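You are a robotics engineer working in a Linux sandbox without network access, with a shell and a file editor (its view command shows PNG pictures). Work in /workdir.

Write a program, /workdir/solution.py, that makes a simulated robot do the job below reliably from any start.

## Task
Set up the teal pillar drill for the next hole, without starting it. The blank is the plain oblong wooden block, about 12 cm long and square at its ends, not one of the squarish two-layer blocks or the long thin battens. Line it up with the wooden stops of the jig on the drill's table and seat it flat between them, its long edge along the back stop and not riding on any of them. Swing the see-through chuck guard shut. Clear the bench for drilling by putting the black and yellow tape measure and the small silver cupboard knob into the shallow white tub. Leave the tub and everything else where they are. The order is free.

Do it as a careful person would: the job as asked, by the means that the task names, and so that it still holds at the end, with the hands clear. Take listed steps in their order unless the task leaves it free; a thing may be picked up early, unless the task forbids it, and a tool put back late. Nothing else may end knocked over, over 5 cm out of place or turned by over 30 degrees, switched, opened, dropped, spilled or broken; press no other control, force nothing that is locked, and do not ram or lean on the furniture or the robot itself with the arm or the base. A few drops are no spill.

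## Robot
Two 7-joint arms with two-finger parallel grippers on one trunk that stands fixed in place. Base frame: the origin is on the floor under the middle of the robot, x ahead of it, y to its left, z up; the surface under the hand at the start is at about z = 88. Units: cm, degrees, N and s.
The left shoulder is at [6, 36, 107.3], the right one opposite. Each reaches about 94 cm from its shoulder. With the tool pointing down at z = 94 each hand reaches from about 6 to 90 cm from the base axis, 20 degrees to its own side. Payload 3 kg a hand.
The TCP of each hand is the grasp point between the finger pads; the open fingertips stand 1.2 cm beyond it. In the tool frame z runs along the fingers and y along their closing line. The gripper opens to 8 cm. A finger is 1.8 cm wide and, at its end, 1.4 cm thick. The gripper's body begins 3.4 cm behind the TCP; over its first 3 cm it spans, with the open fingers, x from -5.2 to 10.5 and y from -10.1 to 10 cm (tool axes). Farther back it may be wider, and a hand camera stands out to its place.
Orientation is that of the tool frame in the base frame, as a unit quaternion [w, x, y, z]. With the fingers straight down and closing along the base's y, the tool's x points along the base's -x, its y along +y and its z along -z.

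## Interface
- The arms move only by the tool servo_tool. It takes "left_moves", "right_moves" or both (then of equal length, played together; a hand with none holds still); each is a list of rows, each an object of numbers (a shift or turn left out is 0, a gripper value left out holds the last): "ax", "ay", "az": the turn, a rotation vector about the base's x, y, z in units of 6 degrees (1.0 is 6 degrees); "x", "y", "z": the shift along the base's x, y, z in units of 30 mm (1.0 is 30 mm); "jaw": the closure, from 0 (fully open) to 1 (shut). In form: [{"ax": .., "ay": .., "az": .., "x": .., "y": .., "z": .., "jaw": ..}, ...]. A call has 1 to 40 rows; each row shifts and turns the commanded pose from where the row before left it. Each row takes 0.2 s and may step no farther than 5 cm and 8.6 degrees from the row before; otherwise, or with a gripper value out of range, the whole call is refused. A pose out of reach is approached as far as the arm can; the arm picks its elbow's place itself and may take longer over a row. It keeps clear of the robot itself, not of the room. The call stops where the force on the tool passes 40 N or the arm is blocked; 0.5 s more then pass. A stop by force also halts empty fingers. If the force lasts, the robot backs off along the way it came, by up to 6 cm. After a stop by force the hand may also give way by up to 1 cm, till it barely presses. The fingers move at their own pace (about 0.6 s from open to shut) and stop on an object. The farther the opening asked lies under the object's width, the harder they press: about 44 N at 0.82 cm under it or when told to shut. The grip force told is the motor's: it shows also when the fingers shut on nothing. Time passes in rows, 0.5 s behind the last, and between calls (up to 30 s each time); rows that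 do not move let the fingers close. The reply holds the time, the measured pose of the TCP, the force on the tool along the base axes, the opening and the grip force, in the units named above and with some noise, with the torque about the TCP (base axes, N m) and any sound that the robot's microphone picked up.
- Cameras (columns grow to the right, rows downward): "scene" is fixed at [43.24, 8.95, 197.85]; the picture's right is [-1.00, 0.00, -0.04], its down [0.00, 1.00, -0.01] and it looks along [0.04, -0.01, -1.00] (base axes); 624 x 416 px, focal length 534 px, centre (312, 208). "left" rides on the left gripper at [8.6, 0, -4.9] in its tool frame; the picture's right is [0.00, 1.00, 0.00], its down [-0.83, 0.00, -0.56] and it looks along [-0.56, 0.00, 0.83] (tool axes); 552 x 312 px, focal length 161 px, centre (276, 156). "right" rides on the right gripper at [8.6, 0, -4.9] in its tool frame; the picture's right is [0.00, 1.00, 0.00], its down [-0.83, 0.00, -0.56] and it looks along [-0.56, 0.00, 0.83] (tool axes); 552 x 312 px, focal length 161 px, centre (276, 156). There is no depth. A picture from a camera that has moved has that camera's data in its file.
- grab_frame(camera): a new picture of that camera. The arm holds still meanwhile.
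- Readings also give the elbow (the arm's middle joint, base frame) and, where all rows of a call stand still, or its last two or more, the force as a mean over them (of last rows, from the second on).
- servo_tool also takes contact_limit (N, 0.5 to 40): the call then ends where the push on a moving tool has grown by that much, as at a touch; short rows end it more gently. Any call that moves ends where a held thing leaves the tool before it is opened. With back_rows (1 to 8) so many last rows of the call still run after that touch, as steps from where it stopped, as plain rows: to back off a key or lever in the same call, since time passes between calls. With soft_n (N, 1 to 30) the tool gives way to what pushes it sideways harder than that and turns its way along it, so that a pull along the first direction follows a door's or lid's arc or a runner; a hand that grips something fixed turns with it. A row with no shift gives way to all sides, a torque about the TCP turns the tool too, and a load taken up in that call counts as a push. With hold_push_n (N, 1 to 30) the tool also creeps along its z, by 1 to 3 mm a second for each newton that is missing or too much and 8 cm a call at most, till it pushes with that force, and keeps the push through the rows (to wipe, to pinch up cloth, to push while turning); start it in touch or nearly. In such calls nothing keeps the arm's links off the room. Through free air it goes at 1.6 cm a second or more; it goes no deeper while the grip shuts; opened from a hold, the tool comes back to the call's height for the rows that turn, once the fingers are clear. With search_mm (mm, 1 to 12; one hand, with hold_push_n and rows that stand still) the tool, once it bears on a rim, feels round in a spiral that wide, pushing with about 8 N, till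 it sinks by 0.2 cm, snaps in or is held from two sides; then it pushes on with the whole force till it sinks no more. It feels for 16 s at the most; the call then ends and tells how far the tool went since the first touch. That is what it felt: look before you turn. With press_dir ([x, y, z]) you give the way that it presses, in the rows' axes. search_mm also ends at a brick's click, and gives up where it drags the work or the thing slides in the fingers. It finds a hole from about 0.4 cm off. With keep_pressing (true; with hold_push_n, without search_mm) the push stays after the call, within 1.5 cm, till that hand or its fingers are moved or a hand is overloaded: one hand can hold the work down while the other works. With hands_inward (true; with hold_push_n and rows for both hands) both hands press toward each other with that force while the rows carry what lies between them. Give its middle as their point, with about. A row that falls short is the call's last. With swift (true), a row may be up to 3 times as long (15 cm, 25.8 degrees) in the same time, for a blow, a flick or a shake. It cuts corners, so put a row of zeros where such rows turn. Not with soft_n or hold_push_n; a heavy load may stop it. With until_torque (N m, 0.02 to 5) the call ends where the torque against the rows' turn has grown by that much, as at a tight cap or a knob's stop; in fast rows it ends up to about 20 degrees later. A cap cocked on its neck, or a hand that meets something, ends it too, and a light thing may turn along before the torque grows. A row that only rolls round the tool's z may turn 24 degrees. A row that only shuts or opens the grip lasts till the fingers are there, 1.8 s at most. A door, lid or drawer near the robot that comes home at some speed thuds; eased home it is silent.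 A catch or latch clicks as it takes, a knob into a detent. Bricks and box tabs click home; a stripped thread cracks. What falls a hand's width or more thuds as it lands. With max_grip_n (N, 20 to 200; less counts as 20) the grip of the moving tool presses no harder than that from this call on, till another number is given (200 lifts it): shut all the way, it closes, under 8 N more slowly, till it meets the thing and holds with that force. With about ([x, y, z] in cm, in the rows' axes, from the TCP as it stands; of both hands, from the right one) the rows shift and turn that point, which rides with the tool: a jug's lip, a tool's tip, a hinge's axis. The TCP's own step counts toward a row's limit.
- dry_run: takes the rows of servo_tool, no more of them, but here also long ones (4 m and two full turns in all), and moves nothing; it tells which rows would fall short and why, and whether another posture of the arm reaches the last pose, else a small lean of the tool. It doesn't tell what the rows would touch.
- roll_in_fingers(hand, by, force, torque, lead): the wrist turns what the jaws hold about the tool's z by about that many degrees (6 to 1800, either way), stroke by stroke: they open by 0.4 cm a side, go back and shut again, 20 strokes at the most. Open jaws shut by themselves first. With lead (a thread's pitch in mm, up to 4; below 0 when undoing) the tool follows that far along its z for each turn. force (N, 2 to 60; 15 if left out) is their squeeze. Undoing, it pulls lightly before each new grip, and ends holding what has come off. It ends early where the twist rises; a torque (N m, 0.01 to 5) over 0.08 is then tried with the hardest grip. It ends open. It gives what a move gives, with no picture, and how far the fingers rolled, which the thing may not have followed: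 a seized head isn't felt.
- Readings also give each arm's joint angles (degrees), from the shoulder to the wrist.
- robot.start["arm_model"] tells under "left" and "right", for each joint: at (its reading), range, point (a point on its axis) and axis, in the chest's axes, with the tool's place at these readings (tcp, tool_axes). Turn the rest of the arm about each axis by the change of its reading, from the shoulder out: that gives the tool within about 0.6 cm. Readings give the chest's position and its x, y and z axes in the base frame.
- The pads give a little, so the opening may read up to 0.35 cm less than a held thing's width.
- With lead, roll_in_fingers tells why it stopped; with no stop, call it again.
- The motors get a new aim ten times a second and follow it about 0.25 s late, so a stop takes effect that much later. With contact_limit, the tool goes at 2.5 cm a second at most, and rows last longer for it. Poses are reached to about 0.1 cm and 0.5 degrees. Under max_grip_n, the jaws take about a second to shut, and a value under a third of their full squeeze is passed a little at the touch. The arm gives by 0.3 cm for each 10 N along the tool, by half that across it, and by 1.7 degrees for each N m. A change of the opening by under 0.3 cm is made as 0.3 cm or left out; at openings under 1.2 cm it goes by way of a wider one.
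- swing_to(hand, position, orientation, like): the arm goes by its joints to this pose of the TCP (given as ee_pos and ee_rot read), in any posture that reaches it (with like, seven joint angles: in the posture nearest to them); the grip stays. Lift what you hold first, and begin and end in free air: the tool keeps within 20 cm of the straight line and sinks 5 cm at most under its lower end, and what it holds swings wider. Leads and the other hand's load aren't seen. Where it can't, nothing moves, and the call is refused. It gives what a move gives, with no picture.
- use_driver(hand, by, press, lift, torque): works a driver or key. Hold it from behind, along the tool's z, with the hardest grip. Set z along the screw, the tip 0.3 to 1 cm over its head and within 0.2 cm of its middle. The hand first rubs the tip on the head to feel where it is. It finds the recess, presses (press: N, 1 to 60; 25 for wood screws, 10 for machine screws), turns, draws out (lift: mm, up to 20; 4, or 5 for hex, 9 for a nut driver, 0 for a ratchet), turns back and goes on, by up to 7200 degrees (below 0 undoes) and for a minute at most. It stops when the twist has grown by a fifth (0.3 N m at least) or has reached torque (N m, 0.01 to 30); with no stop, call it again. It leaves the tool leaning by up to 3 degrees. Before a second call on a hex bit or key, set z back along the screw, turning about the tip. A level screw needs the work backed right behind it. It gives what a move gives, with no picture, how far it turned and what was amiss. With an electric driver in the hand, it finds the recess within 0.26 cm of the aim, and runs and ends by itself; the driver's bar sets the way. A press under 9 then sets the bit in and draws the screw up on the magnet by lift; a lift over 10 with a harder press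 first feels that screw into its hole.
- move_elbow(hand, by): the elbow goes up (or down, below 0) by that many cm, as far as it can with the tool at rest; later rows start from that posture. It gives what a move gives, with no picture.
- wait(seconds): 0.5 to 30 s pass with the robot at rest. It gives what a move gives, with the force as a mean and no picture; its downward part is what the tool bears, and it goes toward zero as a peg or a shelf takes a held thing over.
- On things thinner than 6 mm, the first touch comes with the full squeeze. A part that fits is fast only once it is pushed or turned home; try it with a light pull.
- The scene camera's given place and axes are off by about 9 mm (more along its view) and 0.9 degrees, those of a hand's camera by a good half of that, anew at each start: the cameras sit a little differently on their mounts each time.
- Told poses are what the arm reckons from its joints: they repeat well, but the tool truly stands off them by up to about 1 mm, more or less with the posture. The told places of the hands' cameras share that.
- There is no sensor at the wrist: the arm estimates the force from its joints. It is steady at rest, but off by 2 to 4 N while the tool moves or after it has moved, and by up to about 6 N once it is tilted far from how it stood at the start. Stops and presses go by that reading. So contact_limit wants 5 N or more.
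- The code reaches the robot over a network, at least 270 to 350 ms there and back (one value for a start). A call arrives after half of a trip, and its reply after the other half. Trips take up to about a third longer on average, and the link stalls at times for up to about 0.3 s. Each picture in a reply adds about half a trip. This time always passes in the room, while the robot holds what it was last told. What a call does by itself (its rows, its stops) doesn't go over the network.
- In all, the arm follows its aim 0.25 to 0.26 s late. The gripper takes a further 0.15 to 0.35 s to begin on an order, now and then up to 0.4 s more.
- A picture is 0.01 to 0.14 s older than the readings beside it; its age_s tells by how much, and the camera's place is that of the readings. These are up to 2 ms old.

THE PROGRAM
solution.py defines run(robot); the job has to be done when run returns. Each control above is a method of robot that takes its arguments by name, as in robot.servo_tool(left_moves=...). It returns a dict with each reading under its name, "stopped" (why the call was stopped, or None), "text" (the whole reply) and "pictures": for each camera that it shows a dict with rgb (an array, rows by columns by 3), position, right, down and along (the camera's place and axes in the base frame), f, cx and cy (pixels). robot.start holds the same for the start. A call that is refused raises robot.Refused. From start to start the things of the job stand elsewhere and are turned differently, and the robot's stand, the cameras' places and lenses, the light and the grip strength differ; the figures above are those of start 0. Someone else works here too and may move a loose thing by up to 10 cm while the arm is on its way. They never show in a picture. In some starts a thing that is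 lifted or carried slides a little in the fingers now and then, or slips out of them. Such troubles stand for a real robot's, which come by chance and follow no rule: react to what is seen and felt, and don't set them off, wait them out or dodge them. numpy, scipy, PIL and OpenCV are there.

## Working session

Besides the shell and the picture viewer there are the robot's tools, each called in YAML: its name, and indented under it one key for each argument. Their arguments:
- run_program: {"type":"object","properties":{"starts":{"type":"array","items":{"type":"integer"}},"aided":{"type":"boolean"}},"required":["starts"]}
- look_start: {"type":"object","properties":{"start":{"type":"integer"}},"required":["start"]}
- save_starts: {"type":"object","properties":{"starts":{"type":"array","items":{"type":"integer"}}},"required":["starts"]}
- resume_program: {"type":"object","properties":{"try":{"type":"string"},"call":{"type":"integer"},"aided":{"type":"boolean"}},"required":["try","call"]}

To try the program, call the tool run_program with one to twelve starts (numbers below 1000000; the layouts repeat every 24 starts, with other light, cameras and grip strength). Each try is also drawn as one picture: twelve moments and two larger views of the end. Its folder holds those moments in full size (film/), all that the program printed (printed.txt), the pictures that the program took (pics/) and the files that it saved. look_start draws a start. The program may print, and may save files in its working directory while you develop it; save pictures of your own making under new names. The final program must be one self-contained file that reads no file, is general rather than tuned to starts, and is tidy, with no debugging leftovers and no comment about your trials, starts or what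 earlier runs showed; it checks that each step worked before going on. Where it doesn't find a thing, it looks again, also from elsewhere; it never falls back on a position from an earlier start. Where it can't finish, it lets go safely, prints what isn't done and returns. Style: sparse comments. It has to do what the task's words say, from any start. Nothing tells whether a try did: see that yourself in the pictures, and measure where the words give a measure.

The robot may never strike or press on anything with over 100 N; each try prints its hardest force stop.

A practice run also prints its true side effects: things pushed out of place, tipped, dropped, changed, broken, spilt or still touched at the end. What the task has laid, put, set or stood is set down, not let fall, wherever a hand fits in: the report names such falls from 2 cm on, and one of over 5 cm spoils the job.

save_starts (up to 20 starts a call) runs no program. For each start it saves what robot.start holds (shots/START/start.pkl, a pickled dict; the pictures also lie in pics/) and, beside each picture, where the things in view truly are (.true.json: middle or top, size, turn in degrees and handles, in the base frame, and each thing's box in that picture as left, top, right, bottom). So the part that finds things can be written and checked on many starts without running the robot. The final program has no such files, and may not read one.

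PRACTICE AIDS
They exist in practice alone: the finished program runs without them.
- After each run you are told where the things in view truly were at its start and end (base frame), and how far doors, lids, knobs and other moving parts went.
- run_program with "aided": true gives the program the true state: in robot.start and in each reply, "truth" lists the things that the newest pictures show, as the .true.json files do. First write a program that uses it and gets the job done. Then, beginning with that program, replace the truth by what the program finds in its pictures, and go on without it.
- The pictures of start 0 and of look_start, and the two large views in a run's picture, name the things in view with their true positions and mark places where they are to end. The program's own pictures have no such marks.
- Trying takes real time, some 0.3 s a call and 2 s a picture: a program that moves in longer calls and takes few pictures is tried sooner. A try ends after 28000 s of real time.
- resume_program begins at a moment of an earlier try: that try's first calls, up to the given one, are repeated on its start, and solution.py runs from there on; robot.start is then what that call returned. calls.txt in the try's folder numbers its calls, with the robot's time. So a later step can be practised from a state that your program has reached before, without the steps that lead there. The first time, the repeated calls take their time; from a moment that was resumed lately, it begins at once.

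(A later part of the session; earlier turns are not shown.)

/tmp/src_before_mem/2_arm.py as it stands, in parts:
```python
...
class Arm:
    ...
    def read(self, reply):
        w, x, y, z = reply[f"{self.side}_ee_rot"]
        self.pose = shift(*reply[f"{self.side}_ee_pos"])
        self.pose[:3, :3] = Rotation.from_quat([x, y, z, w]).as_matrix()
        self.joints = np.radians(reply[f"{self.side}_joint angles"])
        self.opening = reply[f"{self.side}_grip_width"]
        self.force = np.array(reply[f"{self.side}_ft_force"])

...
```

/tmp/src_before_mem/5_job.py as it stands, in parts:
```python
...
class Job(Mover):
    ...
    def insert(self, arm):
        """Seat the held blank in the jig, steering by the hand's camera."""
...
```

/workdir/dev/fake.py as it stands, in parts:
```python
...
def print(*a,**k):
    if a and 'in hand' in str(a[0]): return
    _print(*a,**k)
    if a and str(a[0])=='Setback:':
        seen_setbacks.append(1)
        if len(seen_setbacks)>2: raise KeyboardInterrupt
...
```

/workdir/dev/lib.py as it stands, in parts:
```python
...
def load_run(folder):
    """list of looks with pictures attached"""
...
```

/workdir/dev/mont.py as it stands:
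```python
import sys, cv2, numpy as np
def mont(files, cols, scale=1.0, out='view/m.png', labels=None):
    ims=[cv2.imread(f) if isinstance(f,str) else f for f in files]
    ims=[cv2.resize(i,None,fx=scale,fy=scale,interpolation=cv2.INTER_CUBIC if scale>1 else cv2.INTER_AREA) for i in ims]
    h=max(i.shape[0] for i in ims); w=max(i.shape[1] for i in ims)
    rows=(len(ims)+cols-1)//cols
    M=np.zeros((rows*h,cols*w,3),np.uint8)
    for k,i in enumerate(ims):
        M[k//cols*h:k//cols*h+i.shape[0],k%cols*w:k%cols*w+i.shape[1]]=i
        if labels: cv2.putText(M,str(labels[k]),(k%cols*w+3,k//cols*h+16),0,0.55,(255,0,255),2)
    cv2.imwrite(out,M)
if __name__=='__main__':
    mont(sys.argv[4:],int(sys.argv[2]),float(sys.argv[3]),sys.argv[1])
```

run_program:
  starts: [48,49,57,62,64,66,67,68,69,70,74,90]
  aided: true

```text
start 48: the program ran to its end; ended at 442 s after 185 calls; force stops 0; side effects: none; picture: runs/022_start48/film.png
truly, at the start (base frame, cm): fixing block middle [56.3, -2.2, 90.2], turned 45.0 degrees; drill jig top [76.0, 15.0, 102.0], turned -90.0 degrees; chuck guard middle [60.0, 21.6, 120.4], turned to 90.0 degrees (shut 0.0, open 100.0); tape measure middle [53.6, 11.9, 91.3], turned -70.0 degrees; shallow white tub middle [59.6, -22.1, 90.8], turned -9.0 degrees; cupboard knob middle [50.3, 26.1, 89.3], turned 32.0 degrees; drill start button middle [66.9, 17.2, 133.2], slid to -0.0 (shut 0.0, open 0.4); drill stop button middle [66.9, 12.8, 133.2], slid to -0.0 (shut 0.0, open 0.4); drill feed lever middle [76.2, 4.7, 138.2], turned to -0.0 degrees (shut 0.0, open 95.0); drill quill middle [76.0, 15.0, 128.3], slid to -0.0 (shut 0.0, open 6.5); drill chuck middle [76.0, 15.0, 120.4], turned to 0.0 degrees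 (shut 0.0, open 360.0)
truly, at the end (base frame, cm): fixing block middle [76.2, 14.7, 104.2], turned 90.0 degrees; drill jig top [76.0, 15.0, 102.0], turned -90.0 degrees; chuck guard middle [69.5, 13.7, 120.4], turned to 0.0 degrees (shut 0.0, open 100.0); tape measure middle [58.3, -21.2, 91.7], turned -80.0 degrees; shallow white tub middle [59.6, -22.1, 90.8], turned -9.0 degrees; cupboard knob middle [63.2, -22.2, 89.7], turned 27.0 degrees
truly, parts that move: chuck guard turns from 0 (shut) to 100 (open) degrees: 90 at the start, 0 to 90 on the way, 0 at the end; drill start button slides from 0 (shut) to 4 (open) mm: -0 at the start, -0 to -0 on the way, -0 at the end; drill stop button slides from 0 (shut) to 4 (open) mm: -0 at the start, -0 to -0 on the way, -0 at the end; drill feed lever turns from 0 (shut) to 95 (open) degrees: -0 at the start, -0 to -0 on the way, -0 at the end; drill quill slides from 0 (shut) to 65 (open) mm: -0 at the start, -0 to -0 on the way, -0 at the end; drill chuck turns from 0 (shut) to 360 (open) degrees: 0 at the start, 0 to 0 on the way, 0 at the end; sanding disc turns from 0 (shut) to 360 (open) degrees: -0 at the start, -0 to -0 on the way, -0 at the end; first block hole bottom slides from 0 (shut) to 24 (open) mm: 0 at the start, 0 to 0 on the way, 0 at the end
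Setback: the knob is not where it was
Setback: the tape slipped out of the fingers
The drill is set up.

start 49: the program ran to its end; ended at 355 s after 149 calls; force stops 0; side effects: none; picture: runs/022_start49/film.png
truly, at the start (base frame, cm): fixing block middle [77.1, -15.9, 90.2], turned -80.0 degrees; drill jig top [81.0, 10.0, 102.0], turned -90.0 degrees; chuck guard middle [65.0, 16.6, 120.4], turned to 90.0 degrees (shut 0.0, open 100.0); tape measure middle [57.3, -0.2, 91.3], turned 23.0 degrees; shallow white tub middle [59.3, -28.0, 90.8], turned -7.0 degrees; cupboard knob middle [55.5, 15.7, 89.3], turned -114.0 degrees; drill start button middle [71.9, 12.2, 133.2], slid to -0.0 (shut 0.0, open 0.4); drill stop button middle [71.9, 7.8, 133.2], slid to -0.0 (shut 0.0, open 0.4); drill quill middle [81.0, 10.0, 128.3], slid to -0.0 (shut 0.0, open 6.5); drill feed lever middle [81.2, -0.3, 138.2], turned to -0.0 degrees (shut 0.0, open 95.0); drill chuck middle [81.0, 10.0, 120.4], turned to 0.0 degrees (shut 0.0, open 360.0)
truly, at the end (base frame, cm): fixing block middle [81.2, 9.9, 104.2], turned -90.0 degrees; drill jig top [81.0, 10.0, 102.0], turned -90.0 degrees; chuck guard middle [74.5, 8.7, 120.4], turned to 0.0 degrees (shut 0.0, open 100.0); tape measure middle [57.0, -28.0, 91.7], turned 40.0 degrees; shallow white tub middle [59.3, -28.0, 90.8], turned -7.0 degrees; cupboard knob middle [62.5, -28.2, 89.7], turned -111.0 degrees
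truly, parts that move: chuck guard turns from 0 (shut) to 100 (open) degrees: 90 at the start, 0 to 90 on the way, 0 at the end; drill start button slides from 0 (shut) to 4 (open) mm: -0 at the start, -0 to -0 on the way, -0 at the end; drill stop button slides from 0 (shut) to 4 (open) mm: -0 at the start, -0 to -0 on the way, -0 at the end; drill quill slides from 0 (shut) to 65 (open) mm: -0 at the start, -0 to -0 on the way, -0 at the end; drill feed lever turns from 0 (shut) to 95 (open) degrees: -0 at the start, -0 to -0 on the way, -0 at the end; drill chuck turns from 0 (shut) to 360 (open) degrees: 0 at the start, 0 to 0 on the way, 0 at the end; first block hole bottom slides from 0 (shut) to 24 (open) mm: 0 at the start, 0 to 0 on the way, 0 at the end; clamp ram slides from 0 (shut) to 70 (open) mm: -0 at the start, -0 to -0 on the way, -0 at the end
The drill is set up.

start 57: the program ran to its end; ended at 390 s after 164 calls; force stops 0; side effects: none; picture: runs/022_start57/film.png
truly, at the start (base frame, cm): fixing block middle [50.1, -68.1, 90.2], turned -98.0 degrees; drill jig top [71.4, -57.3, 102.0], turned -135.0 degrees; chuck guard middle [64.8, -41.2, 120.4], turned to 90.0 degrees (shut 0.0, open 100.0); tape measure middle [47.0, -50.2, 91.3], turned -52.0 degrees; shallow white tub middle [36.9, -80.0, 90.8], turned -34.0 degrees; cupboard knob middle [50.2, -38.6, 89.3], turned 101.0 degrees; drill stop button middle [63.4, -52.4, 133.2], slid to -0.0 (shut 0.0, open 0.4); drill start button middle [66.6, -49.3, 133.2], slid to -0.0 (shut 0.0, open 0.4); drill feed lever middle [64.3, -64.6, 138.2], turned to -0.0 degrees (shut 0.0, open 95.0); drill quill middle [71.4, -57.3, 128.3], slid to -0.0 (shut 0.0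, open 6.5); drill chuck middle [71.4, -57.3, 120.4], turned to 0.0 degrees (shut 0.0, open 360.0); drill speed dial middle [81.1, -56.1, 133.5], turned to 0.0 degrees (shut 0.0, open 90.0)
truly, at the end (base frame, cm): fixing block middle [71.5, -57.5, 104.2], turned -135.0 degrees; drill jig top [71.4, -57.3, 102.0], turned -135.0 degrees; chuck guard middle [66.0, -53.6, 120.4], turned to 0.0 degrees (shut 0.0, open 100.0); tape measure middle [35.9, -78.4, 91.7], turned -60.0 degrees; shallow white tub middle [36.9, -80.0, 90.8], turned -34.0 degrees; cupboard knob middle [38.9, -76.7, 89.7], turned 102.0 degrees
truly, parts that move: chuck guard turns from 0 (shut) to 100 (open) degrees: 90 at the start, 0 to 90 on the way, 0 at the end; drill stop button slides from 0 (shut) to 4 (open) mm: -0 at the start, -0 to -0 on the way, -0 at the end; drill start button slides from 0 (shut) to 4 (open) mm: -0 at the start, -0 to -0 on the way, -0 at the end; drill feed lever turns from 0 (shut) to 95 (open) degrees: -0 at the start, -0 to -0 on the way, -0 at the end; drill quill slides from 0 (shut) to 65 (open) mm: -0 at the start, -0 to -0 on the way, -0 at the end; drill chuck turns from 0 (shut) to 360 (open) degrees: 0 at the start, 0 to 0 on the way, 0 at the end; drill speed dial turns from 0 (shut) to 90 (open) degrees: 0 at the start, 0 to 0 on the way, 0 at the end; clamp ram slides from 0 (shut) to 70 (open) mm: -0 at the start, -0 to -0 on the way, -0 at the end
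Setback: the knob is not where it was
! look 23: knob off 24.0
! look 24: knob off 24.5
Setback: the knob is not where it was
! look 25: knob off 24.3
Setback: no way was found to move the knob
! look 26: knob off 24.3
The drill is set up.

start 62: the program ran to its end; ended at 404 s after 177 calls; force stops 0; side effects: none; picture: runs/022_start62/film.png
truly, at the start (base frame, cm): fixing block middle [60.7, 52.8, 90.2], turned 122.0 degrees; drill jig top [50.2, 71.4, 102.0], turned -45.0 degrees; chuck guard middle [34.1, 64.8, 120.4], turned to 90.0 degrees (shut 0.0, open 100.0); tape measure middle [38.9, 49.3, 91.3], turned -164.0 degrees; shallow white tub middle [63.6, 31.3, 90.8], turned 56.0 degrees; cupboard knob middle [25.4, 55.5, 89.3], turned 140.0 degrees; drill stop button middle [45.3, 63.4, 133.2], slid to -0.0 (shut 0.0, open 0.4); drill start button middle [42.2, 66.6, 133.2], slid to -0.0 (shut 0.0, open 0.4); drill feed lever middle [57.6, 64.3, 138.2], turned to -0.0 degrees (shut 0.0, open 95.0); drill quill middle [50.2, 71.4, 128.3], slid to -0.0 (shut 0.0, open 6.5); drill chuck middle [50.2, 71.4, 120.4], turned to 0.0 degrees (shut 0.0, open 360.0)
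truly, at the end (base frame, cm): fixing block middle [50.3, 71.5, 104.2], turned 136.0 degrees; chuck guard middle [46.5, 66.0, 120.4], turned to 0.0 degrees (shut 0.0, open 100.0); tape measure middle [64.0, 28.9, 91.7], turned -160.0 degrees; shallow white tub middle [63.6, 31.3, 90.8], turned 56.0 degrees; cupboard knob middle [62.6, 32.5, 89.7], turned -151.0 degrees; drill start button middle [42.2, 66.6, 133.2], slid to -0.0 (shut 0.0, open 0.4); drill stop button middle [45.3, 63.4, 133.2], slid to -0.0 (shut 0.0, open 0.4); drill chuck middle [50.2, 71.4, 120.4], turned to 0.0 degrees (shut 0.0, open 360.0); clamp ram middle [6.4, 101.1, 101.1], slid to -0.0 (shut 0.0, open 7.0); air clamp valve middle [7.4, 88.4, 92.0], turned to -0.0 degrees (shut 0.0, open 90.0); drill feed lever middle [57.6, 64.3, 138.2], turned to -0.0 degrees (shut 0.0, open 95.0)
truly, parts that move: chuck guard turns from 0 (shut) to 100 (open) degrees: 90 at the start, 0 to 90 on the way, 0 at the end; drill stop button slides from 0 (shut) to 4 (open) mm: -0 at the start, -0 to -0 on the way, -0 at the end; drill start button slides from 0 (shut) to 4 (open) mm: -0 at the start, -0 to -0 on the way, -0 at the end; drill feed lever turns from 0 (shut) to 95 (open) degrees: -0 at the start, -0 to -0 on the way, -0 at the end; drill quill slides from 0 (shut) to 65 (open) mm: -0 at the start, -0 to -0 on the way, -0 at the end; drill chuck turns from 0 (shut) to 360 (open) degrees: 0 at the start, 0 to 0 on the way, 0 at the end; drill speed dial turns from 0 (shut) to 90 (open) degrees: 0 at the start, 0 to 0 on the way, 0 at the end; clamp ram slides from 0 (shut) to 70 (open) mm: -0 at the start, -0 to -0 on the way, -0 at the end
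Setback: the knob is not where it was
Setback: the tape slipped out of the fingers
The drill is set up.

start 64: the program ran to its end; ended at 310 s after 124 calls; force stops 0; side effects: none; picture: runs/022_start64/film.png
truly, at the start (base frame, cm): fixing block middle [60.7, 10.0, 90.2], turned 10.0 degrees; drill jig top [81.0, 20.0, 102.0], turned -90.0 degrees; chuck guard middle [65.0, 26.7, 120.4], turned to 90.0 degrees (shut 0.0, open 100.0); tape measure middle [56.4, 16.7, 91.3], turned 173.0 degrees; shallow white tub middle [58.9, -18.7, 90.8], turned 145.0 degrees; cupboard knob middle [50.8, 25.0, 89.3], turned -79.0 degrees; drill start button middle [71.9, 22.2, 133.2], slid to -0.0 (shut 0.0, open 0.4); drill stop button middle [71.9, 17.8, 133.2], slid to -0.0 (shut 0.0, open 0.4); drill quill middle [81.0, 20.0, 128.3], slid to -0.0 (shut 0.0, open 6.5); drill speed dial middle [87.0, 27.7, 133.5], turned to 0.0 degrees (shut 0.0, open 90.0); drill chuck middle [81.0, 20.0, 120.4], turned to 0.0 degrees (shut 0.0, open 360.0); drill feed lever middle [81.2, 9.8, 138.2], turned to -0.0 degrees (shut 0.0, open 95.0)
truly, at the end (base frame, cm): fixing block middle [81.2, 20.0, 104.2], turned -90.0 degrees; drill jig top [81.0, 20.0, 102.0], turned -90.0 degrees; chuck guard middle [74.5, 18.8, 120.4], turned to 0.0 degrees (shut 0.0, open 100.0); tape measure middle [57.3, -17.0, 91.7], turned -140.0 degrees; shallow white tub middle [58.9, -18.7, 90.8], turned 145.0 degrees; cupboard knob middle [61.9, -19.5, 89.7], turned -82.0 degrees
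truly, parts that move: chuck guard turns from 0 (shut) to 100 (open) degrees: 90 at the start, 0 to 90 on the way, 0 at the end; drill start button slides from 0 (shut) to 4 (open) mm: -0 at the start, -0 to -0 on the way, -0 at the end; drill stop button slides from 0 (shut) to 4 (open) mm: -0 at the start, -0 to -0 on the way, -0 at the end; drill quill slides from 0 (shut) to 65 (open) mm: -0 at the start, -0 to -0 on the way, -0 at the end; drill speed dial turns from 0 (shut) to 90 (open) degrees: 0 at the start, 0 to 0 on the way, 0 at the end; drill chuck turns from 0 (shut) to 360 (open) degrees: 0 at the start, 0 to 0 on the way, 0 at the end; drill feed lever turns from 0 (shut) to 95 (open) degrees: -0 at the start, -0 to -0 on the way, -0 at the end; sanding disc turns from 0 (shut) to 360 (open) degrees: -0 at the start, -0 to -0 on the way, -0 at the end
The drill is set up.

start 66: the program ran to its end; ended at 462 s after 196 calls; force stops 0; side effects: none; picture: runs/022_start66/film.png
truly, at the start (base frame, cm): fixing block middle [90.9, -0.1, 90.2], turned 171.0 degrees; drill jig top [91.0, 20.0, 102.0], turned -90.0 degrees; chuck guard middle [75.0, 26.7, 120.4], turned to 90.0 degrees (shut 0.0, open 100.0); tape measure middle [69.2, 13.1, 91.3], turned -74.0 degrees; shallow white tub middle [75.1, -25.9, 90.8], turned 114.0 degrees; cupboard knob middle [67.3, 22.7, 89.3], turned -53.0 degrees; drill start button middle [81.9, 22.2, 133.2], slid to -0.0 (shut 0.0, open 0.4); drill stop button middle [81.9, 17.8, 133.2], slid to -0.0 (shut 0.0, open 0.4); drill quill middle [91.0, 20.0, 128.3], slid to -0.0 (shut 0.0, open 6.5); drill chuck middle [91.0, 20.0, 120.4], turned to 0.0 degrees (shut 0.0, open 360.0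); drill feed lever middle [91.2, 9.8, 138.2], turned to -0.0 degrees (shut 0.0, open 95.0)
truly, at the end (base frame, cm): fixing block middle [91.0, 20.1, 104.2], turned 88.0 degrees; drill jig top [91.0, 20.0, 102.0], turned -90.0 degrees; chuck guard middle [84.5, 18.8, 120.4], turned to 0.0 degrees (shut 0.0, open 100.0); tape measure middle [76.9, -27.3, 91.7], turned -80.0 degrees; shallow white tub middle [75.1, -25.9, 90.8], turned 114.0 degrees; cupboard knob middle [72.6, -23.7, 89.7], turned -91.0 degrees
truly, parts that move: chuck guard turns from 0 (shut) to 100 (open) degrees: 90 at the start, 0 to 90 on the way, 0 at the end; drill start button slides from 0 (shut) to 4 (open) mm: -0 at the start, -0 to -0 on the way, -0 at the end; drill stop button slides from 0 (shut) to 4 (open) mm: -0 at the start, -0 to -0 on the way, -0 at the end; drill quill slides from 0 (shut) to 65 (open) mm: -0 at the start, -0 to -0 on the way, -0 at the end; drill chuck turns from 0 (shut) to 360 (open) degrees: 0 at the start, 0 to 0 on the way, 0 at the end; drill feed lever turns from 0 (shut) to 95 (open) degrees: -0 at the start, -0 to -0 on the way, -0 at the end; sanding disc turns from 0 (shut) to 360 (open) degrees: -0 at the start, -0 to -0 on the way, -0 at the end; air clamp valve turns from 0 (shut) to 90 (open) degrees: -0 at the start, -0 to -0 on the way, -0 at the end
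The drill is set up.

start 67: the program ran to its end; ended at 382 s after 165 calls; force stops 0; side effects: none; picture: runs/022_start67/film.png
truly, at the start (base frame, cm): fixing block middle [71.1, -7.5, 90.2], turned -49.0 degrees; drill jig top [81.0, 20.0, 102.0], turned -90.0 degrees; chuck guard middle [65.0, 26.7, 120.4], turned to 90.0 degrees (shut 0.0, open 100.0); tape measure middle [58.7, 9.7, 91.3], turned -10.0 degrees; shallow white tub middle [64.2, -26.5, 90.8], turned 142.0 degrees; cupboard knob middle [56.6, 23.8, 89.3], turned 25.0 degrees; drill start button middle [71.9, 22.2, 133.2], slid to -0.0 (shut 0.0, open 0.4); drill stop button middle [71.9, 17.8, 133.2], slid to -0.0 (shut 0.0, open 0.4); drill quill middle [81.0, 20.0, 128.3], slid to -0.0 (shut 0.0, open 6.5); drill feed lever middle [81.2, 9.8, 138.2], turned to -0.0 degrees (shut 0.0, open 95.0); drill chuck middle [81.0, 20.0, 120.4], turned to 0.0 degrees (shut 0.0, open 360.0); drill speed dial middle [87.0, 27.7, 133.5], turned to 0.0 degrees (shut 0.0, open 90.0)
truly, at the end (base frame, cm): fixing block middle [81.2, 20.0, 104.2], turned -90.0 degrees; drill jig top [81.0, 20.0, 102.0], turned -90.0 degrees; chuck guard middle [74.5, 18.8, 120.4], turned to 0.0 degrees (shut 0.0, open 100.0); tape measure middle [62.7, -25.0, 91.7], turned 0.0 degrees; shallow white tub middle [64.2, -26.5, 90.8], turned 142.0 degrees; cupboard knob middle [67.2, -28.9, 89.7], turned 28.0 degrees
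truly, parts that move: chuck guard turns from 0 (shut) to 100 (open) degrees: 90 at the start, 0 to 90 on the way, 0 at the end; drill start button slides from 0 (shut) to 4 (open) mm: -0 at the start, -0 to -0 on the way, -0 at the end; drill stop button slides from 0 (shut) to 4 (open) mm: -0 at the start, -0 to -0 on the way, -0 at the end; drill quill slides from 0 (shut) to 65 (open) mm: -0 at the start, -0 to -0 on the way, -0 at the end; drill feed lever turns from 0 (shut) to 95 (open) degrees: -0 at the start, -0 to -0 on the way, -0 at the end; drill chuck turns from 0 (shut) to 360 (open) degrees: 0 at the start, 0 to 0 on the way, 0 at the end; drill speed dial turns from 0 (shut) to 90 (open) degrees: 0 at the start, 0 to 0 on the way, 0 at the end; sanding disc turns from 0 (shut) to 360 (open) degrees: -0 at the start, -0 to -0 on the way, -0 at the end
The drill is set up.

start 68: the program ran to its end; ended at 359 s after 147 calls; force stops 0; side effects: none; picture: runs/022_start68/film.png
truly, at the start (base frame, cm): fixing block middle [51.2, -20.2, 90.2], turned 21.0 degrees; drill jig top [76.0, 5.0, 102.0], turned -90.0 degrees; chuck guard middle [60.0, 11.7, 120.4], turned to 90.0 degrees (shut 0.0, open 100.0); tape measure middle [51.1, -4.7, 91.3], turned -95.0 degrees; shallow white tub middle [70.5, -30.5, 90.8], turned 136.0 degrees; cupboard knob middle [47.0, 7.2, 89.3], turned -24.0 degrees; drill start button middle [66.9, 7.2, 133.2], slid to -0.0 (shut 0.0, open 0.4); drill stop button middle [66.9, 2.8, 133.2], slid to -0.0 (shut 0.0, open 0.4); drill feed lever middle [76.2, -5.2, 138.2], turned to -0.0 degrees (shut 0.0, open 95.0); drill quill middle [76.0, 5.0, 128.3], slid to -0.0 (shut 0.0, open 6.5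); drill chuck middle [76.0, 5.0, 120.4], turned to 0.0 degrees (shut 0.0, open 360.0)
truly, at the end (base frame, cm): fixing block middle [76.2, 4.9, 104.2], turned 90.0 degrees; drill jig top [76.0, 5.0, 102.0], turned -90.0 degrees; chuck guard middle [69.5, 3.8, 120.4], turned to 0.0 degrees (shut 0.0, open 100.0); tape measure middle [72.2, -31.0, 91.7], turned -100.0 degrees; shallow white tub middle [70.5, -30.5, 90.8], turned 137.0 degrees; cupboard knob middle [66.8, -29.5, 89.7], turned -23.0 degrees
truly, parts that move: chuck guard turns from 0 (shut) to 100 (open) degrees: 90 at the start, 0 to 90 on the way, 0 at the end; drill start button slides from 0 (shut) to 4 (open) mm: -0 at the start, -0 to -0 on the way, -0 at the end; drill stop button slides from 0 (shut) to 4 (open) mm: -0 at the start, -0 to -0 on the way, -0 at the end; drill feed lever turns from 0 (shut) to 95 (open) degrees: -0 at the start, -0 to -0 on the way, -0 at the end; drill quill slides from 0 (shut) to 65 (open) mm: -0 at the start, -0 to -0 on the way, -0 at the end; drill chuck turns from 0 (shut) to 360 (open) degrees: 0 at the start, 0 to 0 on the way, 0 at the end; clamp ram slides from 0 (shut) to 70 (open) mm: -0 at the start, -0 to -0 on the way, -0 at the end; sanding disc turns from 0 (shut) to 360 (open) degrees: -0 at the start, -0 to -0 on the way, -0 at the end
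The drill is set up.

start 69: the program ran to its end; ended at 319 s after 127 calls; force stops 0; side effects: none; picture: runs/022_start69/film.png
truly, at the start (base frame, cm): fixing block middle [66.1, -7.1, 90.2], turned 21.0 degrees; drill jig top [86.0, 15.0, 102.0], turned -90.0 degrees; chuck guard middle [70.0, 21.6, 120.4], turned to 90.0 degrees (shut 0.0, open 100.0); tape measure middle [65.0, 9.0, 91.3], turned 180.0 degrees; shallow white tub middle [81.0, -21.2, 90.8], turned 175.0 degrees; cupboard knob middle [58.4, 11.6, 89.3], turned -178.0 degrees; drill start button middle [76.9, 17.2, 133.2], slid to -0.0 (shut 0.0, open 0.4); drill stop button middle [76.9, 12.8, 133.2], slid to -0.0 (shut 0.0, open 0.4); drill quill middle [86.0, 15.0, 128.3], slid to -0.0 (shut 0.0, open 6.5); drill chuck middle [86.0, 15.0, 120.4], turned to 0.0 degrees (shut 0.0, open 360.0)
truly, at the end (base frame, cm): fixing block middle [86.1, 15.0, 104.2], turned -89.0 degrees; drill jig top [86.0, 15.0, 102.0], turned -90.0 degrees; chuck guard middle [79.5, 13.7, 120.4], turned to 0.0 degrees (shut 0.0, open 100.0); tape measure middle [82.3, -22.9, 91.7], turned 160.0 degrees; shallow white tub middle [81.0, -21.2, 90.8], turned 175.0 degrees; cupboard knob middle [79.4, -18.1, 89.7], turned -175.0 degrees
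truly, parts that move: chuck guard turns from 0 (shut) to 100 (open) degrees: 90 at the start, 0 to 90 on the way, 0 at the end; drill start button slides from 0 (shut) to 4 (open) mm: -0 at the start, -0 to -0 on the way, -0 at the end; drill stop button slides from 0 (shut) to 4 (open) mm: -0 at the start, -0 to -0 on the way, -0 at the end; drill quill slides from 0 (shut) to 65 (open) mm: -0 at the start, -0 to -0 on the way, -0 at the end; drill chuck turns from 0 (shut) to 360 (open) degrees: 0 at the start, 0 to 0 on the way, 0 at the end; first block hole bottom slides from 0 (shut) to 24 (open) mm: 0 at the start, 0 to 0 on the way, 0 at the end; air clamp valve turns from 0 (shut) to 90 (open) degrees: -0 at the start, -0 to -0 on the way, -0 at the end; clamp ram slides from 0 (shut) to 70 (open) mm: -0 at the start, -0 to -0 on the way, -0 at the end
Setback: the blank is not where it was
The drill is set up.

start 70: the program ran to its end; ended at 402 s after 171 calls; force stops 0; side effects: none; picture: runs/022_start70/film.png
truly, at the start (base frame, cm): fixing block middle [76.8, -35.2, 90.2], turned 164.0 degrees; drill jig top [92.6, -21.9, 102.0], turned -135.0 degrees; chuck guard middle [86.0, -5.9, 120.4], turned to 90.0 degrees (shut 0.0, open 100.0); tape measure middle [75.3, -6.1, 91.3], turned -113.0 degrees; shallow white tub middle [54.9, -39.1, 90.8], turned 136.0 degrees; cupboard knob middle [75.2, 3.9, 89.3], turned 53.0 degrees; drill feed lever middle [85.5, -29.3, 138.2], turned to -0.0 degrees (shut 0.0, open 95.0); drill stop button middle [84.7, -17.1, 133.2], slid to -0.0 (shut 0.0, open 0.4)
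truly, at the end (base frame, cm): fixing block middle [92.8, -22.1, 104.2], turned -135.0 degrees; drill jig top [92.6, -21.9, 102.0], turned -135.0 degrees; chuck guard middle [87.2, -18.2, 120.4], turned to 0.0 degrees (shut 0.0, open 100.0); tape measure middle [57.0, -38.3, 91.7], turned -60.0 degrees; shallow white tub middle [54.9, -39.1, 90.8], turned 136.0 degrees; cupboard knob middle [53.6, -41.3, 89.7], turned 47.0 degrees; sanding disc middle [32.1, -81.6, 108.0], turned to -0.0 degrees (shut 0.0, open 360.0)
truly, parts that move: chuck guard turns from 0 (shut) to 100 (open) degrees: 90 at the start, 0 to 90 on the way, 0 at the end; drill feed lever turns from 0 (shut) to 95 (open) degrees: -0 at the start, -0 to -0 on the way, -0 at the end; drill stop button slides from 0 (shut) to 4 (open) mm: -0 at the start, -0 to -0 on the way, -0 at the end; sanding disc turns from 0 (shut) to 360 (open) degrees: -0 at the start, -0 to -0 on the way, -0 at the end; drill chuck turns from 0 (shut) to 360 (open) degrees: 0 at the start, 0 to 0 on the way, 0 at the end; drill start button slides from 0 (shut) to 4 (open) mm: -0 at the start, -0 to -0 on the way, -0 at the end; drill quill slides from 0 (shut) to 65 (open) mm: -0 at the start, -0 to -0 on the way, -0 at the end; first block hole bottom slides from 0 (shut) to 24 (open) mm: 0 at the start, 0 to 0 on the way, 0 at the end
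Setback: the blank slipped out of the fingers
The drill is set up.

start 74: the program ran to its end; ended at 296 s after 124 calls; force stops 0; side effects: none; picture: runs/022_start74/film.png
truly, at the start (base frame, cm): fixing block middle [56.2, 52.1, 90.2], turned -165.0 degrees; drill jig top [50.2, 78.5, 102.0], turned -45.0 degrees; chuck guard middle [34.1, 71.9, 120.4], turned to 90.0 degrees (shut 0.0, open 100.0); tape measure middle [40.4, 60.7, 91.3], turned -159.0 degrees; shallow white tub middle [70.0, 45.3, 90.8], turned -130.0 degrees; cupboard knob middle [32.5, 62.0, 89.3], turned -96.0 degrees; drill stop button middle [45.3, 70.5, 133.2], slid to -0.0 (shut 0.0, open 0.4); drill start button middle [42.2, 73.6, 133.2], slid to -0.0 (shut 0.0, open 0.4); drill feed lever middle [57.6, 71.4, 138.2], turned to -0.0 degrees (shut 0.0, open 95.0); drill quill middle [50.2, 78.5, 128.3], slid to -0.0 (shut 0.0, open 6.5); drill chuck middle [50.2, 78.5, 120.4], turned to 0.0 degrees (shut 0.0, open 360.0)
truly, at the end (base frame, cm): fixing block middle [50.4, 78.6, 104.2], turned 135.0 degrees; chuck guard middle [46.5, 73.0, 120.4], turned to 0.0 degrees (shut 0.0, open 100.0); tape measure middle [69.0, 43.6, 91.7], turned -160.0 degrees; shallow white tub middle [70.0, 45.3, 90.8], turned -130.0 degrees; cupboard knob middle [69.7, 48.9, 89.7], turned -105.0 degrees; drill stop button middle [45.3, 70.5, 133.2], slid to -0.0 (shut 0.0, open 0.4); drill start button middle [42.2, 73.6, 133.2], slid to -0.0 (shut 0.0, open 0.4); drill feed lever middle [57.6, 71.4, 138.2], turned to -0.0 degrees (shut 0.0, open 95.0); drill chuck middle [50.2, 78.5, 120.4], turned to 0.0 degrees (shut 0.0, open 360.0)
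truly, parts that move: chuck guard turns from 0 (shut) to 100 (open) degrees: 90 at the start, 0 to 90 on the way, 0 at the end; drill stop button slides from 0 (shut) to 4 (open) mm: -0 at the start, -0 to -0 on the way, -0 at the end; drill start button slides from 0 (shut) to 4 (open) mm: -0 at the start, -0 to -0 on the way, -0 at the end; drill feed lever turns from 0 (shut) to 95 (open) degrees: -0 at the start, -0 to -0 on the way, -0 at the end; drill quill slides from 0 (shut) to 65 (open) mm: -0 at the start, -0 to -0 on the way, -0 at the end; drill chuck turns from 0 (shut) to 360 (open) degrees: 0 at the start, 0 to 0 on the way, 0 at the end; first block hole bottom slides from 0 (shut) to 24 (open) mm: 0 at the start, 0 to 0 on the way, 0 at the end; air clamp valve turns from 0 (shut) to 90 (open) degrees: -0 at the start, -0 to -0 on the way, -0 at the end
The drill is set up.

start 90: the program ran to its end; ended at 485 s after 206 calls; force stops 0; side effects: none; picture: runs/022_start90/film.png
truly, at the start (base frame, cm): fixing block middle [90.9, -0.1, 90.2], turned 171.0 degrees; drill jig top [91.0, 20.0, 102.0], turned -90.0 degrees; chuck guard middle [75.0, 26.7, 120.4], turned to 90.0 degrees (shut 0.0, open 100.0); tape measure middle [69.2, 13.1, 91.3], turned -74.0 degrees; shallow white tub middle [75.1, -25.9, 90.8], turned 114.0 degrees; cupboard knob middle [67.3, 22.7, 89.3], turned -53.0 degrees; drill start button middle [81.9, 22.2, 133.2], slid to -0.0 (shut 0.0, open 0.4); drill stop button middle [81.9, 17.8, 133.2], slid to -0.0 (shut 0.0, open 0.4); drill quill middle [91.0, 20.0, 128.3], slid to -0.0 (shut 0.0, open 6.5); drill chuck middle [91.0, 20.0, 120.4], turned to 0.0 degrees (shut 0.0, open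 360.0)
truly, at the end (base frame, cm): fixing block middle [91.1, 20.1, 104.2], turned 89.0 degrees; chuck guard middle [84.5, 18.8, 120.4], turned to 0.0 degrees (shut 0.0, open 100.0); tape measure middle [77.3, -25.3, 91.7], turned -80.0 degrees; shallow white tub middle [75.1, -25.9, 90.8], turned 114.0 degrees; cupboard knob middle [72.6, -25.2, 89.7], turned -64.0 degrees
truly, parts that move: chuck guard turns from 0 (shut) to 100 (open) degrees: 90 at the start, 0 to 90 on the way, 0 at the end; drill start button slides from 0 (shut) to 4 (open) mm: -0 at the start, -0 to -0 on the way, -0 at the end; drill stop button slides from 0 (shut) to 4 (open) mm: -0 at the start, -0 to -0 on the way, -0 at the end; drill quill slides from 0 (shut) to 65 (open) mm: -0 at the start, -0 to -0 on the way, -0 at the end; drill chuck turns from 0 (shut) to 360 (open) degrees: 0 at the start, 0 to 0 on the way, 0 at the end; sanding disc turns from 0 (shut) to 360 (open) degrees: -0 at the start, -0 to -0 on the way, -0 at the end; drill feed lever turns from 0 (shut) to 95 (open) degrees: -0 at the start, -0 to -0 on the way, -0 at the end; air clamp valve turns from 0 (shut) to 90 (open) degrees: -0 at the start, -0 to -0 on the way, -0 at the end
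Setback: the right hand did not get through: stopped in row 4 (right hand): the force on the tool changed by as much as was asked; the commanded pose now lies on the row's line, as far along as the tool got
The drill is set up.
```

```bash
cd /workdir && OMP_NUM_THREADS=1 python dev/replay.py -d23 runs/022_start57 | tail -6 | cut -c1-200; python - <<'E'
import sys; sys.path.insert(0,'dev')
exec(open('dev/lib.py').read())
L=load_run('runs/022_start57'); print(L[23]['files'],L[24]['files'])
L=load_run('runs/022_start90'); print(L[5]['files'],L[6]['files'], L[5]['T']['fixing block'], L[6]['T']['fixing block'])
L=load_run('runs/021_start53'); print([L[k]['files'] for k in (8,9,10)])
E
ls view | tail -5; grep -v "swing \|^search\|^park" runs/022_start57/trace.txt | cut -c1-170 | grep -A12 "\[25\]" | tail -12
```

```text
8 rs  | blank a0.89 w0.9 e0.1 y-0 | tape a0.78 w0.6 e0.2 y-9 BAD (7.0, 3.2, 6.7) [-22.39 -12.55  91.35] 1.000 | knob a0.59 w0.8 e0.5 | tub a0.92 w1.1 e0.0 1.5s
9 r  | blank a0.91 w0.9 e0.1 y-1 | tape a0.82 w0.5 e0.3 y-10 BAD (7.0, 3.2, 6.7) [-22.44 -12.65  91.35] 1.000 | knob a0.51 w0.6 e0.6 1.1s
17 r  | tape a0.56 w0.3 e0.2 y-4 | knob LOST 1.0s
18 rs  | tape a0.61 w0.7 e0.2 y-3 | knob LOST | tub a0.90 w0.9 e0.2 3.2s
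[ -0.01   0.7    0.72   0.01   0.16   0.11   0.19  -0.27  -0.06   0.08  -0.16  -0.65  -0.14  -0.04   0.43   0.16  -0.07   0.43  71.45 -57.27 -45.04]
bad 4 hand max err [0.09 0.06 0.11 0.32 0.1  0.06] state change [-0.01  0.26  0.14  0.23  0.03 -0.04  0.04 -0.07  0.04  0.   -0.04 -0.15] drill [ 0.02  0.05 -0.04] 45s
{'right': 'runs/022_start57/pics/151_right'} {'right': 'runs/022_start57/pics/155_right', 'scene': 'runs/022_start57/pics/156_scene'}
{'right': 'runs/022_start90/pics/046_right'} {'right': 'runs/022_start90/pics/052_right', 'scene': 'runs/022_start90/pics/053_scene'} {'name': 'fixing block', 'centre': [90.9, -0.1, 90.2], 'size': [12.0, 4.4, 4.4], 'yaw': 171.0, 'tilt': 0, 'foot_top_z': [88.0, 92.4]} {'name': 'fixing block', 'centre': [90.9, -0.1, 90.2], 'size': [12.0, 4.4, 4.4], 'yaw': 171.0, 'tilt': 0, 'foot_top_z': [88.0, 92.4]}
[{'right': 'runs/021_start53/pics/081_right'}, {'right': 'runs/021_start53/pics/084_right'}, {'right': 'runs/021_start53/pics/086_right'}]
57.png
a.png
b.png
c.png
m.png
plan knob
Setback: no way was found to move the knob
! look 26: knob off 24.3
  [26] look rs fit 0.87,0.98 D[ 0.01  0.07 -0.  ] |tape a0.73 w0.5 e0.4 |knob a0.54 w0.7 e24.3 |tub a0.93 w0.3 e0.1 g0 3.0s
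plan tape
pick right tape
  136 servo r [-17.67 -18.35  98.09] w 6.07/0 F [-1. -2. -1.] lim None rows 3  
  [27] look rs fit 0.98,0.97 D[ 0.01  0.07 -0.01] |tape a0.76 w0.8 e0.1 |tub a0.82 w0.7 e0.3 g0 1.6s
  141 servo r [-22.26 -12.41 101.66] w 6.07/0 F [-0.  1.  2.] lim 14 rows 1  
  142 servo r [-22.25 -12.39  97.23] w 6.07/0 F [-0.  2.  0.] lim 14 rows 3  
  [28] look r fit 0.92 D[ 0.01  0.07 -0.01] |tape a0.65 w0.8 e0.1 |tub a0.85 w0.5 e0.3 g0 0.6s
  144 servo r [-22.34 -12.36  97.17] w 6.07/0 F [-1.  0.  0.] lim 14 rows 1  
```

```bash
cd /workdir && python dev/mont.py view/m.png 2 1.6 runs/022_start57/pics/151_right.png runs/022_start57/pics/155_right.png runs/022_start90/pics/046_right.png runs/021_start53/pics/081_right.png
```

```text
(no output)
```

View /workdir/view/m.png

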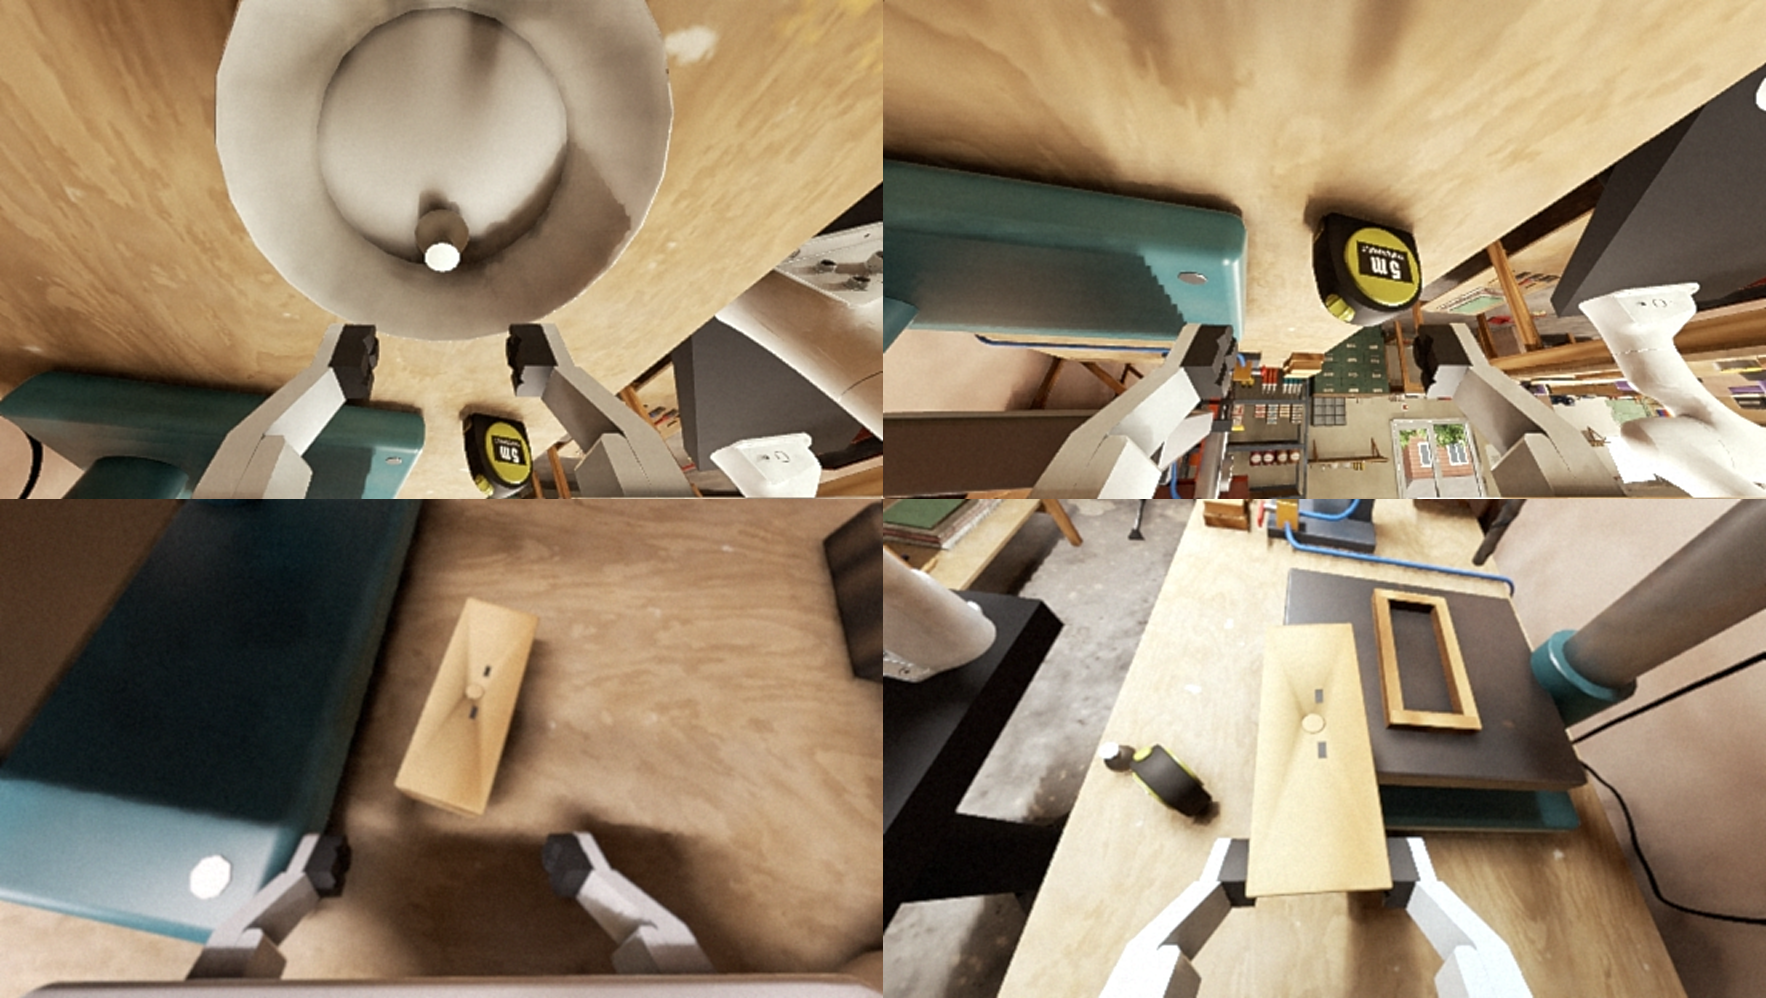

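```bash
cd /workdir && grep -v "swing \|^search\|^park" runs/021_start53/trace.txt | cut -c1-170 | grep -B14 "\[8\] hand" | head -16; OMP_NUM_THREADS=1 python dev/replay.py -v -d7 -d8 runs/021_start53 | tail -6 | cut -c1-200; python - <<'E'
import cv2
im=cv2.imread('view/53.png'); print(im.shape); cv2.imwrite('view/m.png',cv2.resize(im,None,fx=.6,fy=.6,interpolation=cv2.INTER_AREA))
E
```

```text
Setback: the blank is not where it was
  [5] look ls fit 0.93,1.00 D[0.1  0.03 0.04] |blank a0.68 w0.9 e0.1 |tape a0.58 w0.9 e0.2 |knob a0.82 w0.4 e0.1 |tub a0.84 w0.6 e0.4 g90 1.5s
nudge
plan blank
pick right blank
  [6] look rs fit 0.97,1.00 D[0.11 0.05 0.06] |blank a0.60 w0.9 e0.1 |tape a0.63 w0.8 e0.1 |knob a0.81 w0.8 e0.1 |tub a0.71 w0.4 e0.4 g90 1.6s
   44 servo r [-10.39 -36.2   95.97] w 8.00/0 F [ 0. -1.  2.] lim 14 rows 1  
   45 servo r [ -6.68 -37.07  93.51] w 8.00/0 F [-1. -1.  3.] lim 14 rows 4  
  [7] look r fit 0.24 D[0.11 0.05 0.06] |blank a0.82 w0.9 e0.0 g90 0.6s
   47 servo r [ -6.63 -37.2   93.52] w 8.00/0 F [ 0. -1.  1.] lim 14 rows 1  
   48 servo r [ -2.95 -38.06  91.22] w 8.00/0 F [ 0. -1.  0.] lim 14 rows 3  
   49 servo r [ -2.93 -38.08  91.23] w 4.47/21 F [-0. -0.  0.] lim None rows 3  
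   50 servo r [ -2.93 -38.15  95.62] w 4.46/21 F [ 1. -2.  0.] lim None rows 5  
insert right
  [8] hand r D[0.11 0.04 0.02] share 0.53 step [0. 0. 0. 0. 0. 0.] at [ -9.3  -13.03 107.62] up [-0.001 -0.137] true [ -9.5 -11.7 107.4] tilt 8 1.0s
5 ls  | blank a0.69 w0.9 e0.1 y0 | tape a0.59 w0.9 e0.1 y0 | knob a0.82 w0.4 e0.2 | tub a0.84 w0.6 e0.3 1.7s
6 rs  | blank a0.60 w0.9 e0.1 y-0 | tape a0.59 w0.8 e0.2 y-0 | knob a0.82 w0.8 e0.2 | tub a0.71 w0.4 e0.4 1.8s
7 r  | blank a0.82 w0.9 e0.0 y1 1.2s
8 hand share 0.53 step [0. 0. 0. 0. 0. 0.] err [ 0.2  -1.32  0.22] yaw -3.0 tilt 7.8/8 drill [0.11 0.03 0.01] 1.7s
[ 0.36 -0.18  0.12 -0.21 -0.17  0.02  0.06  0.01 -1.18 -0.31  0.29  0.06 -0.42 -0.43  1.19  0.1  -0.17 -0.05 81.11 15.03  0.01]
bad 0 hand max err [0.2  1.32 0.22 2.97 0.15 0.47] state change [ 0.09  0.01  0.04  0.04 -0.03 -0.01 -0.05 -0.07 -0.11 -0.16  0.13  0.06] drill [0.11 0.03 0.01] 31s
(1498, 1325, 3)
```

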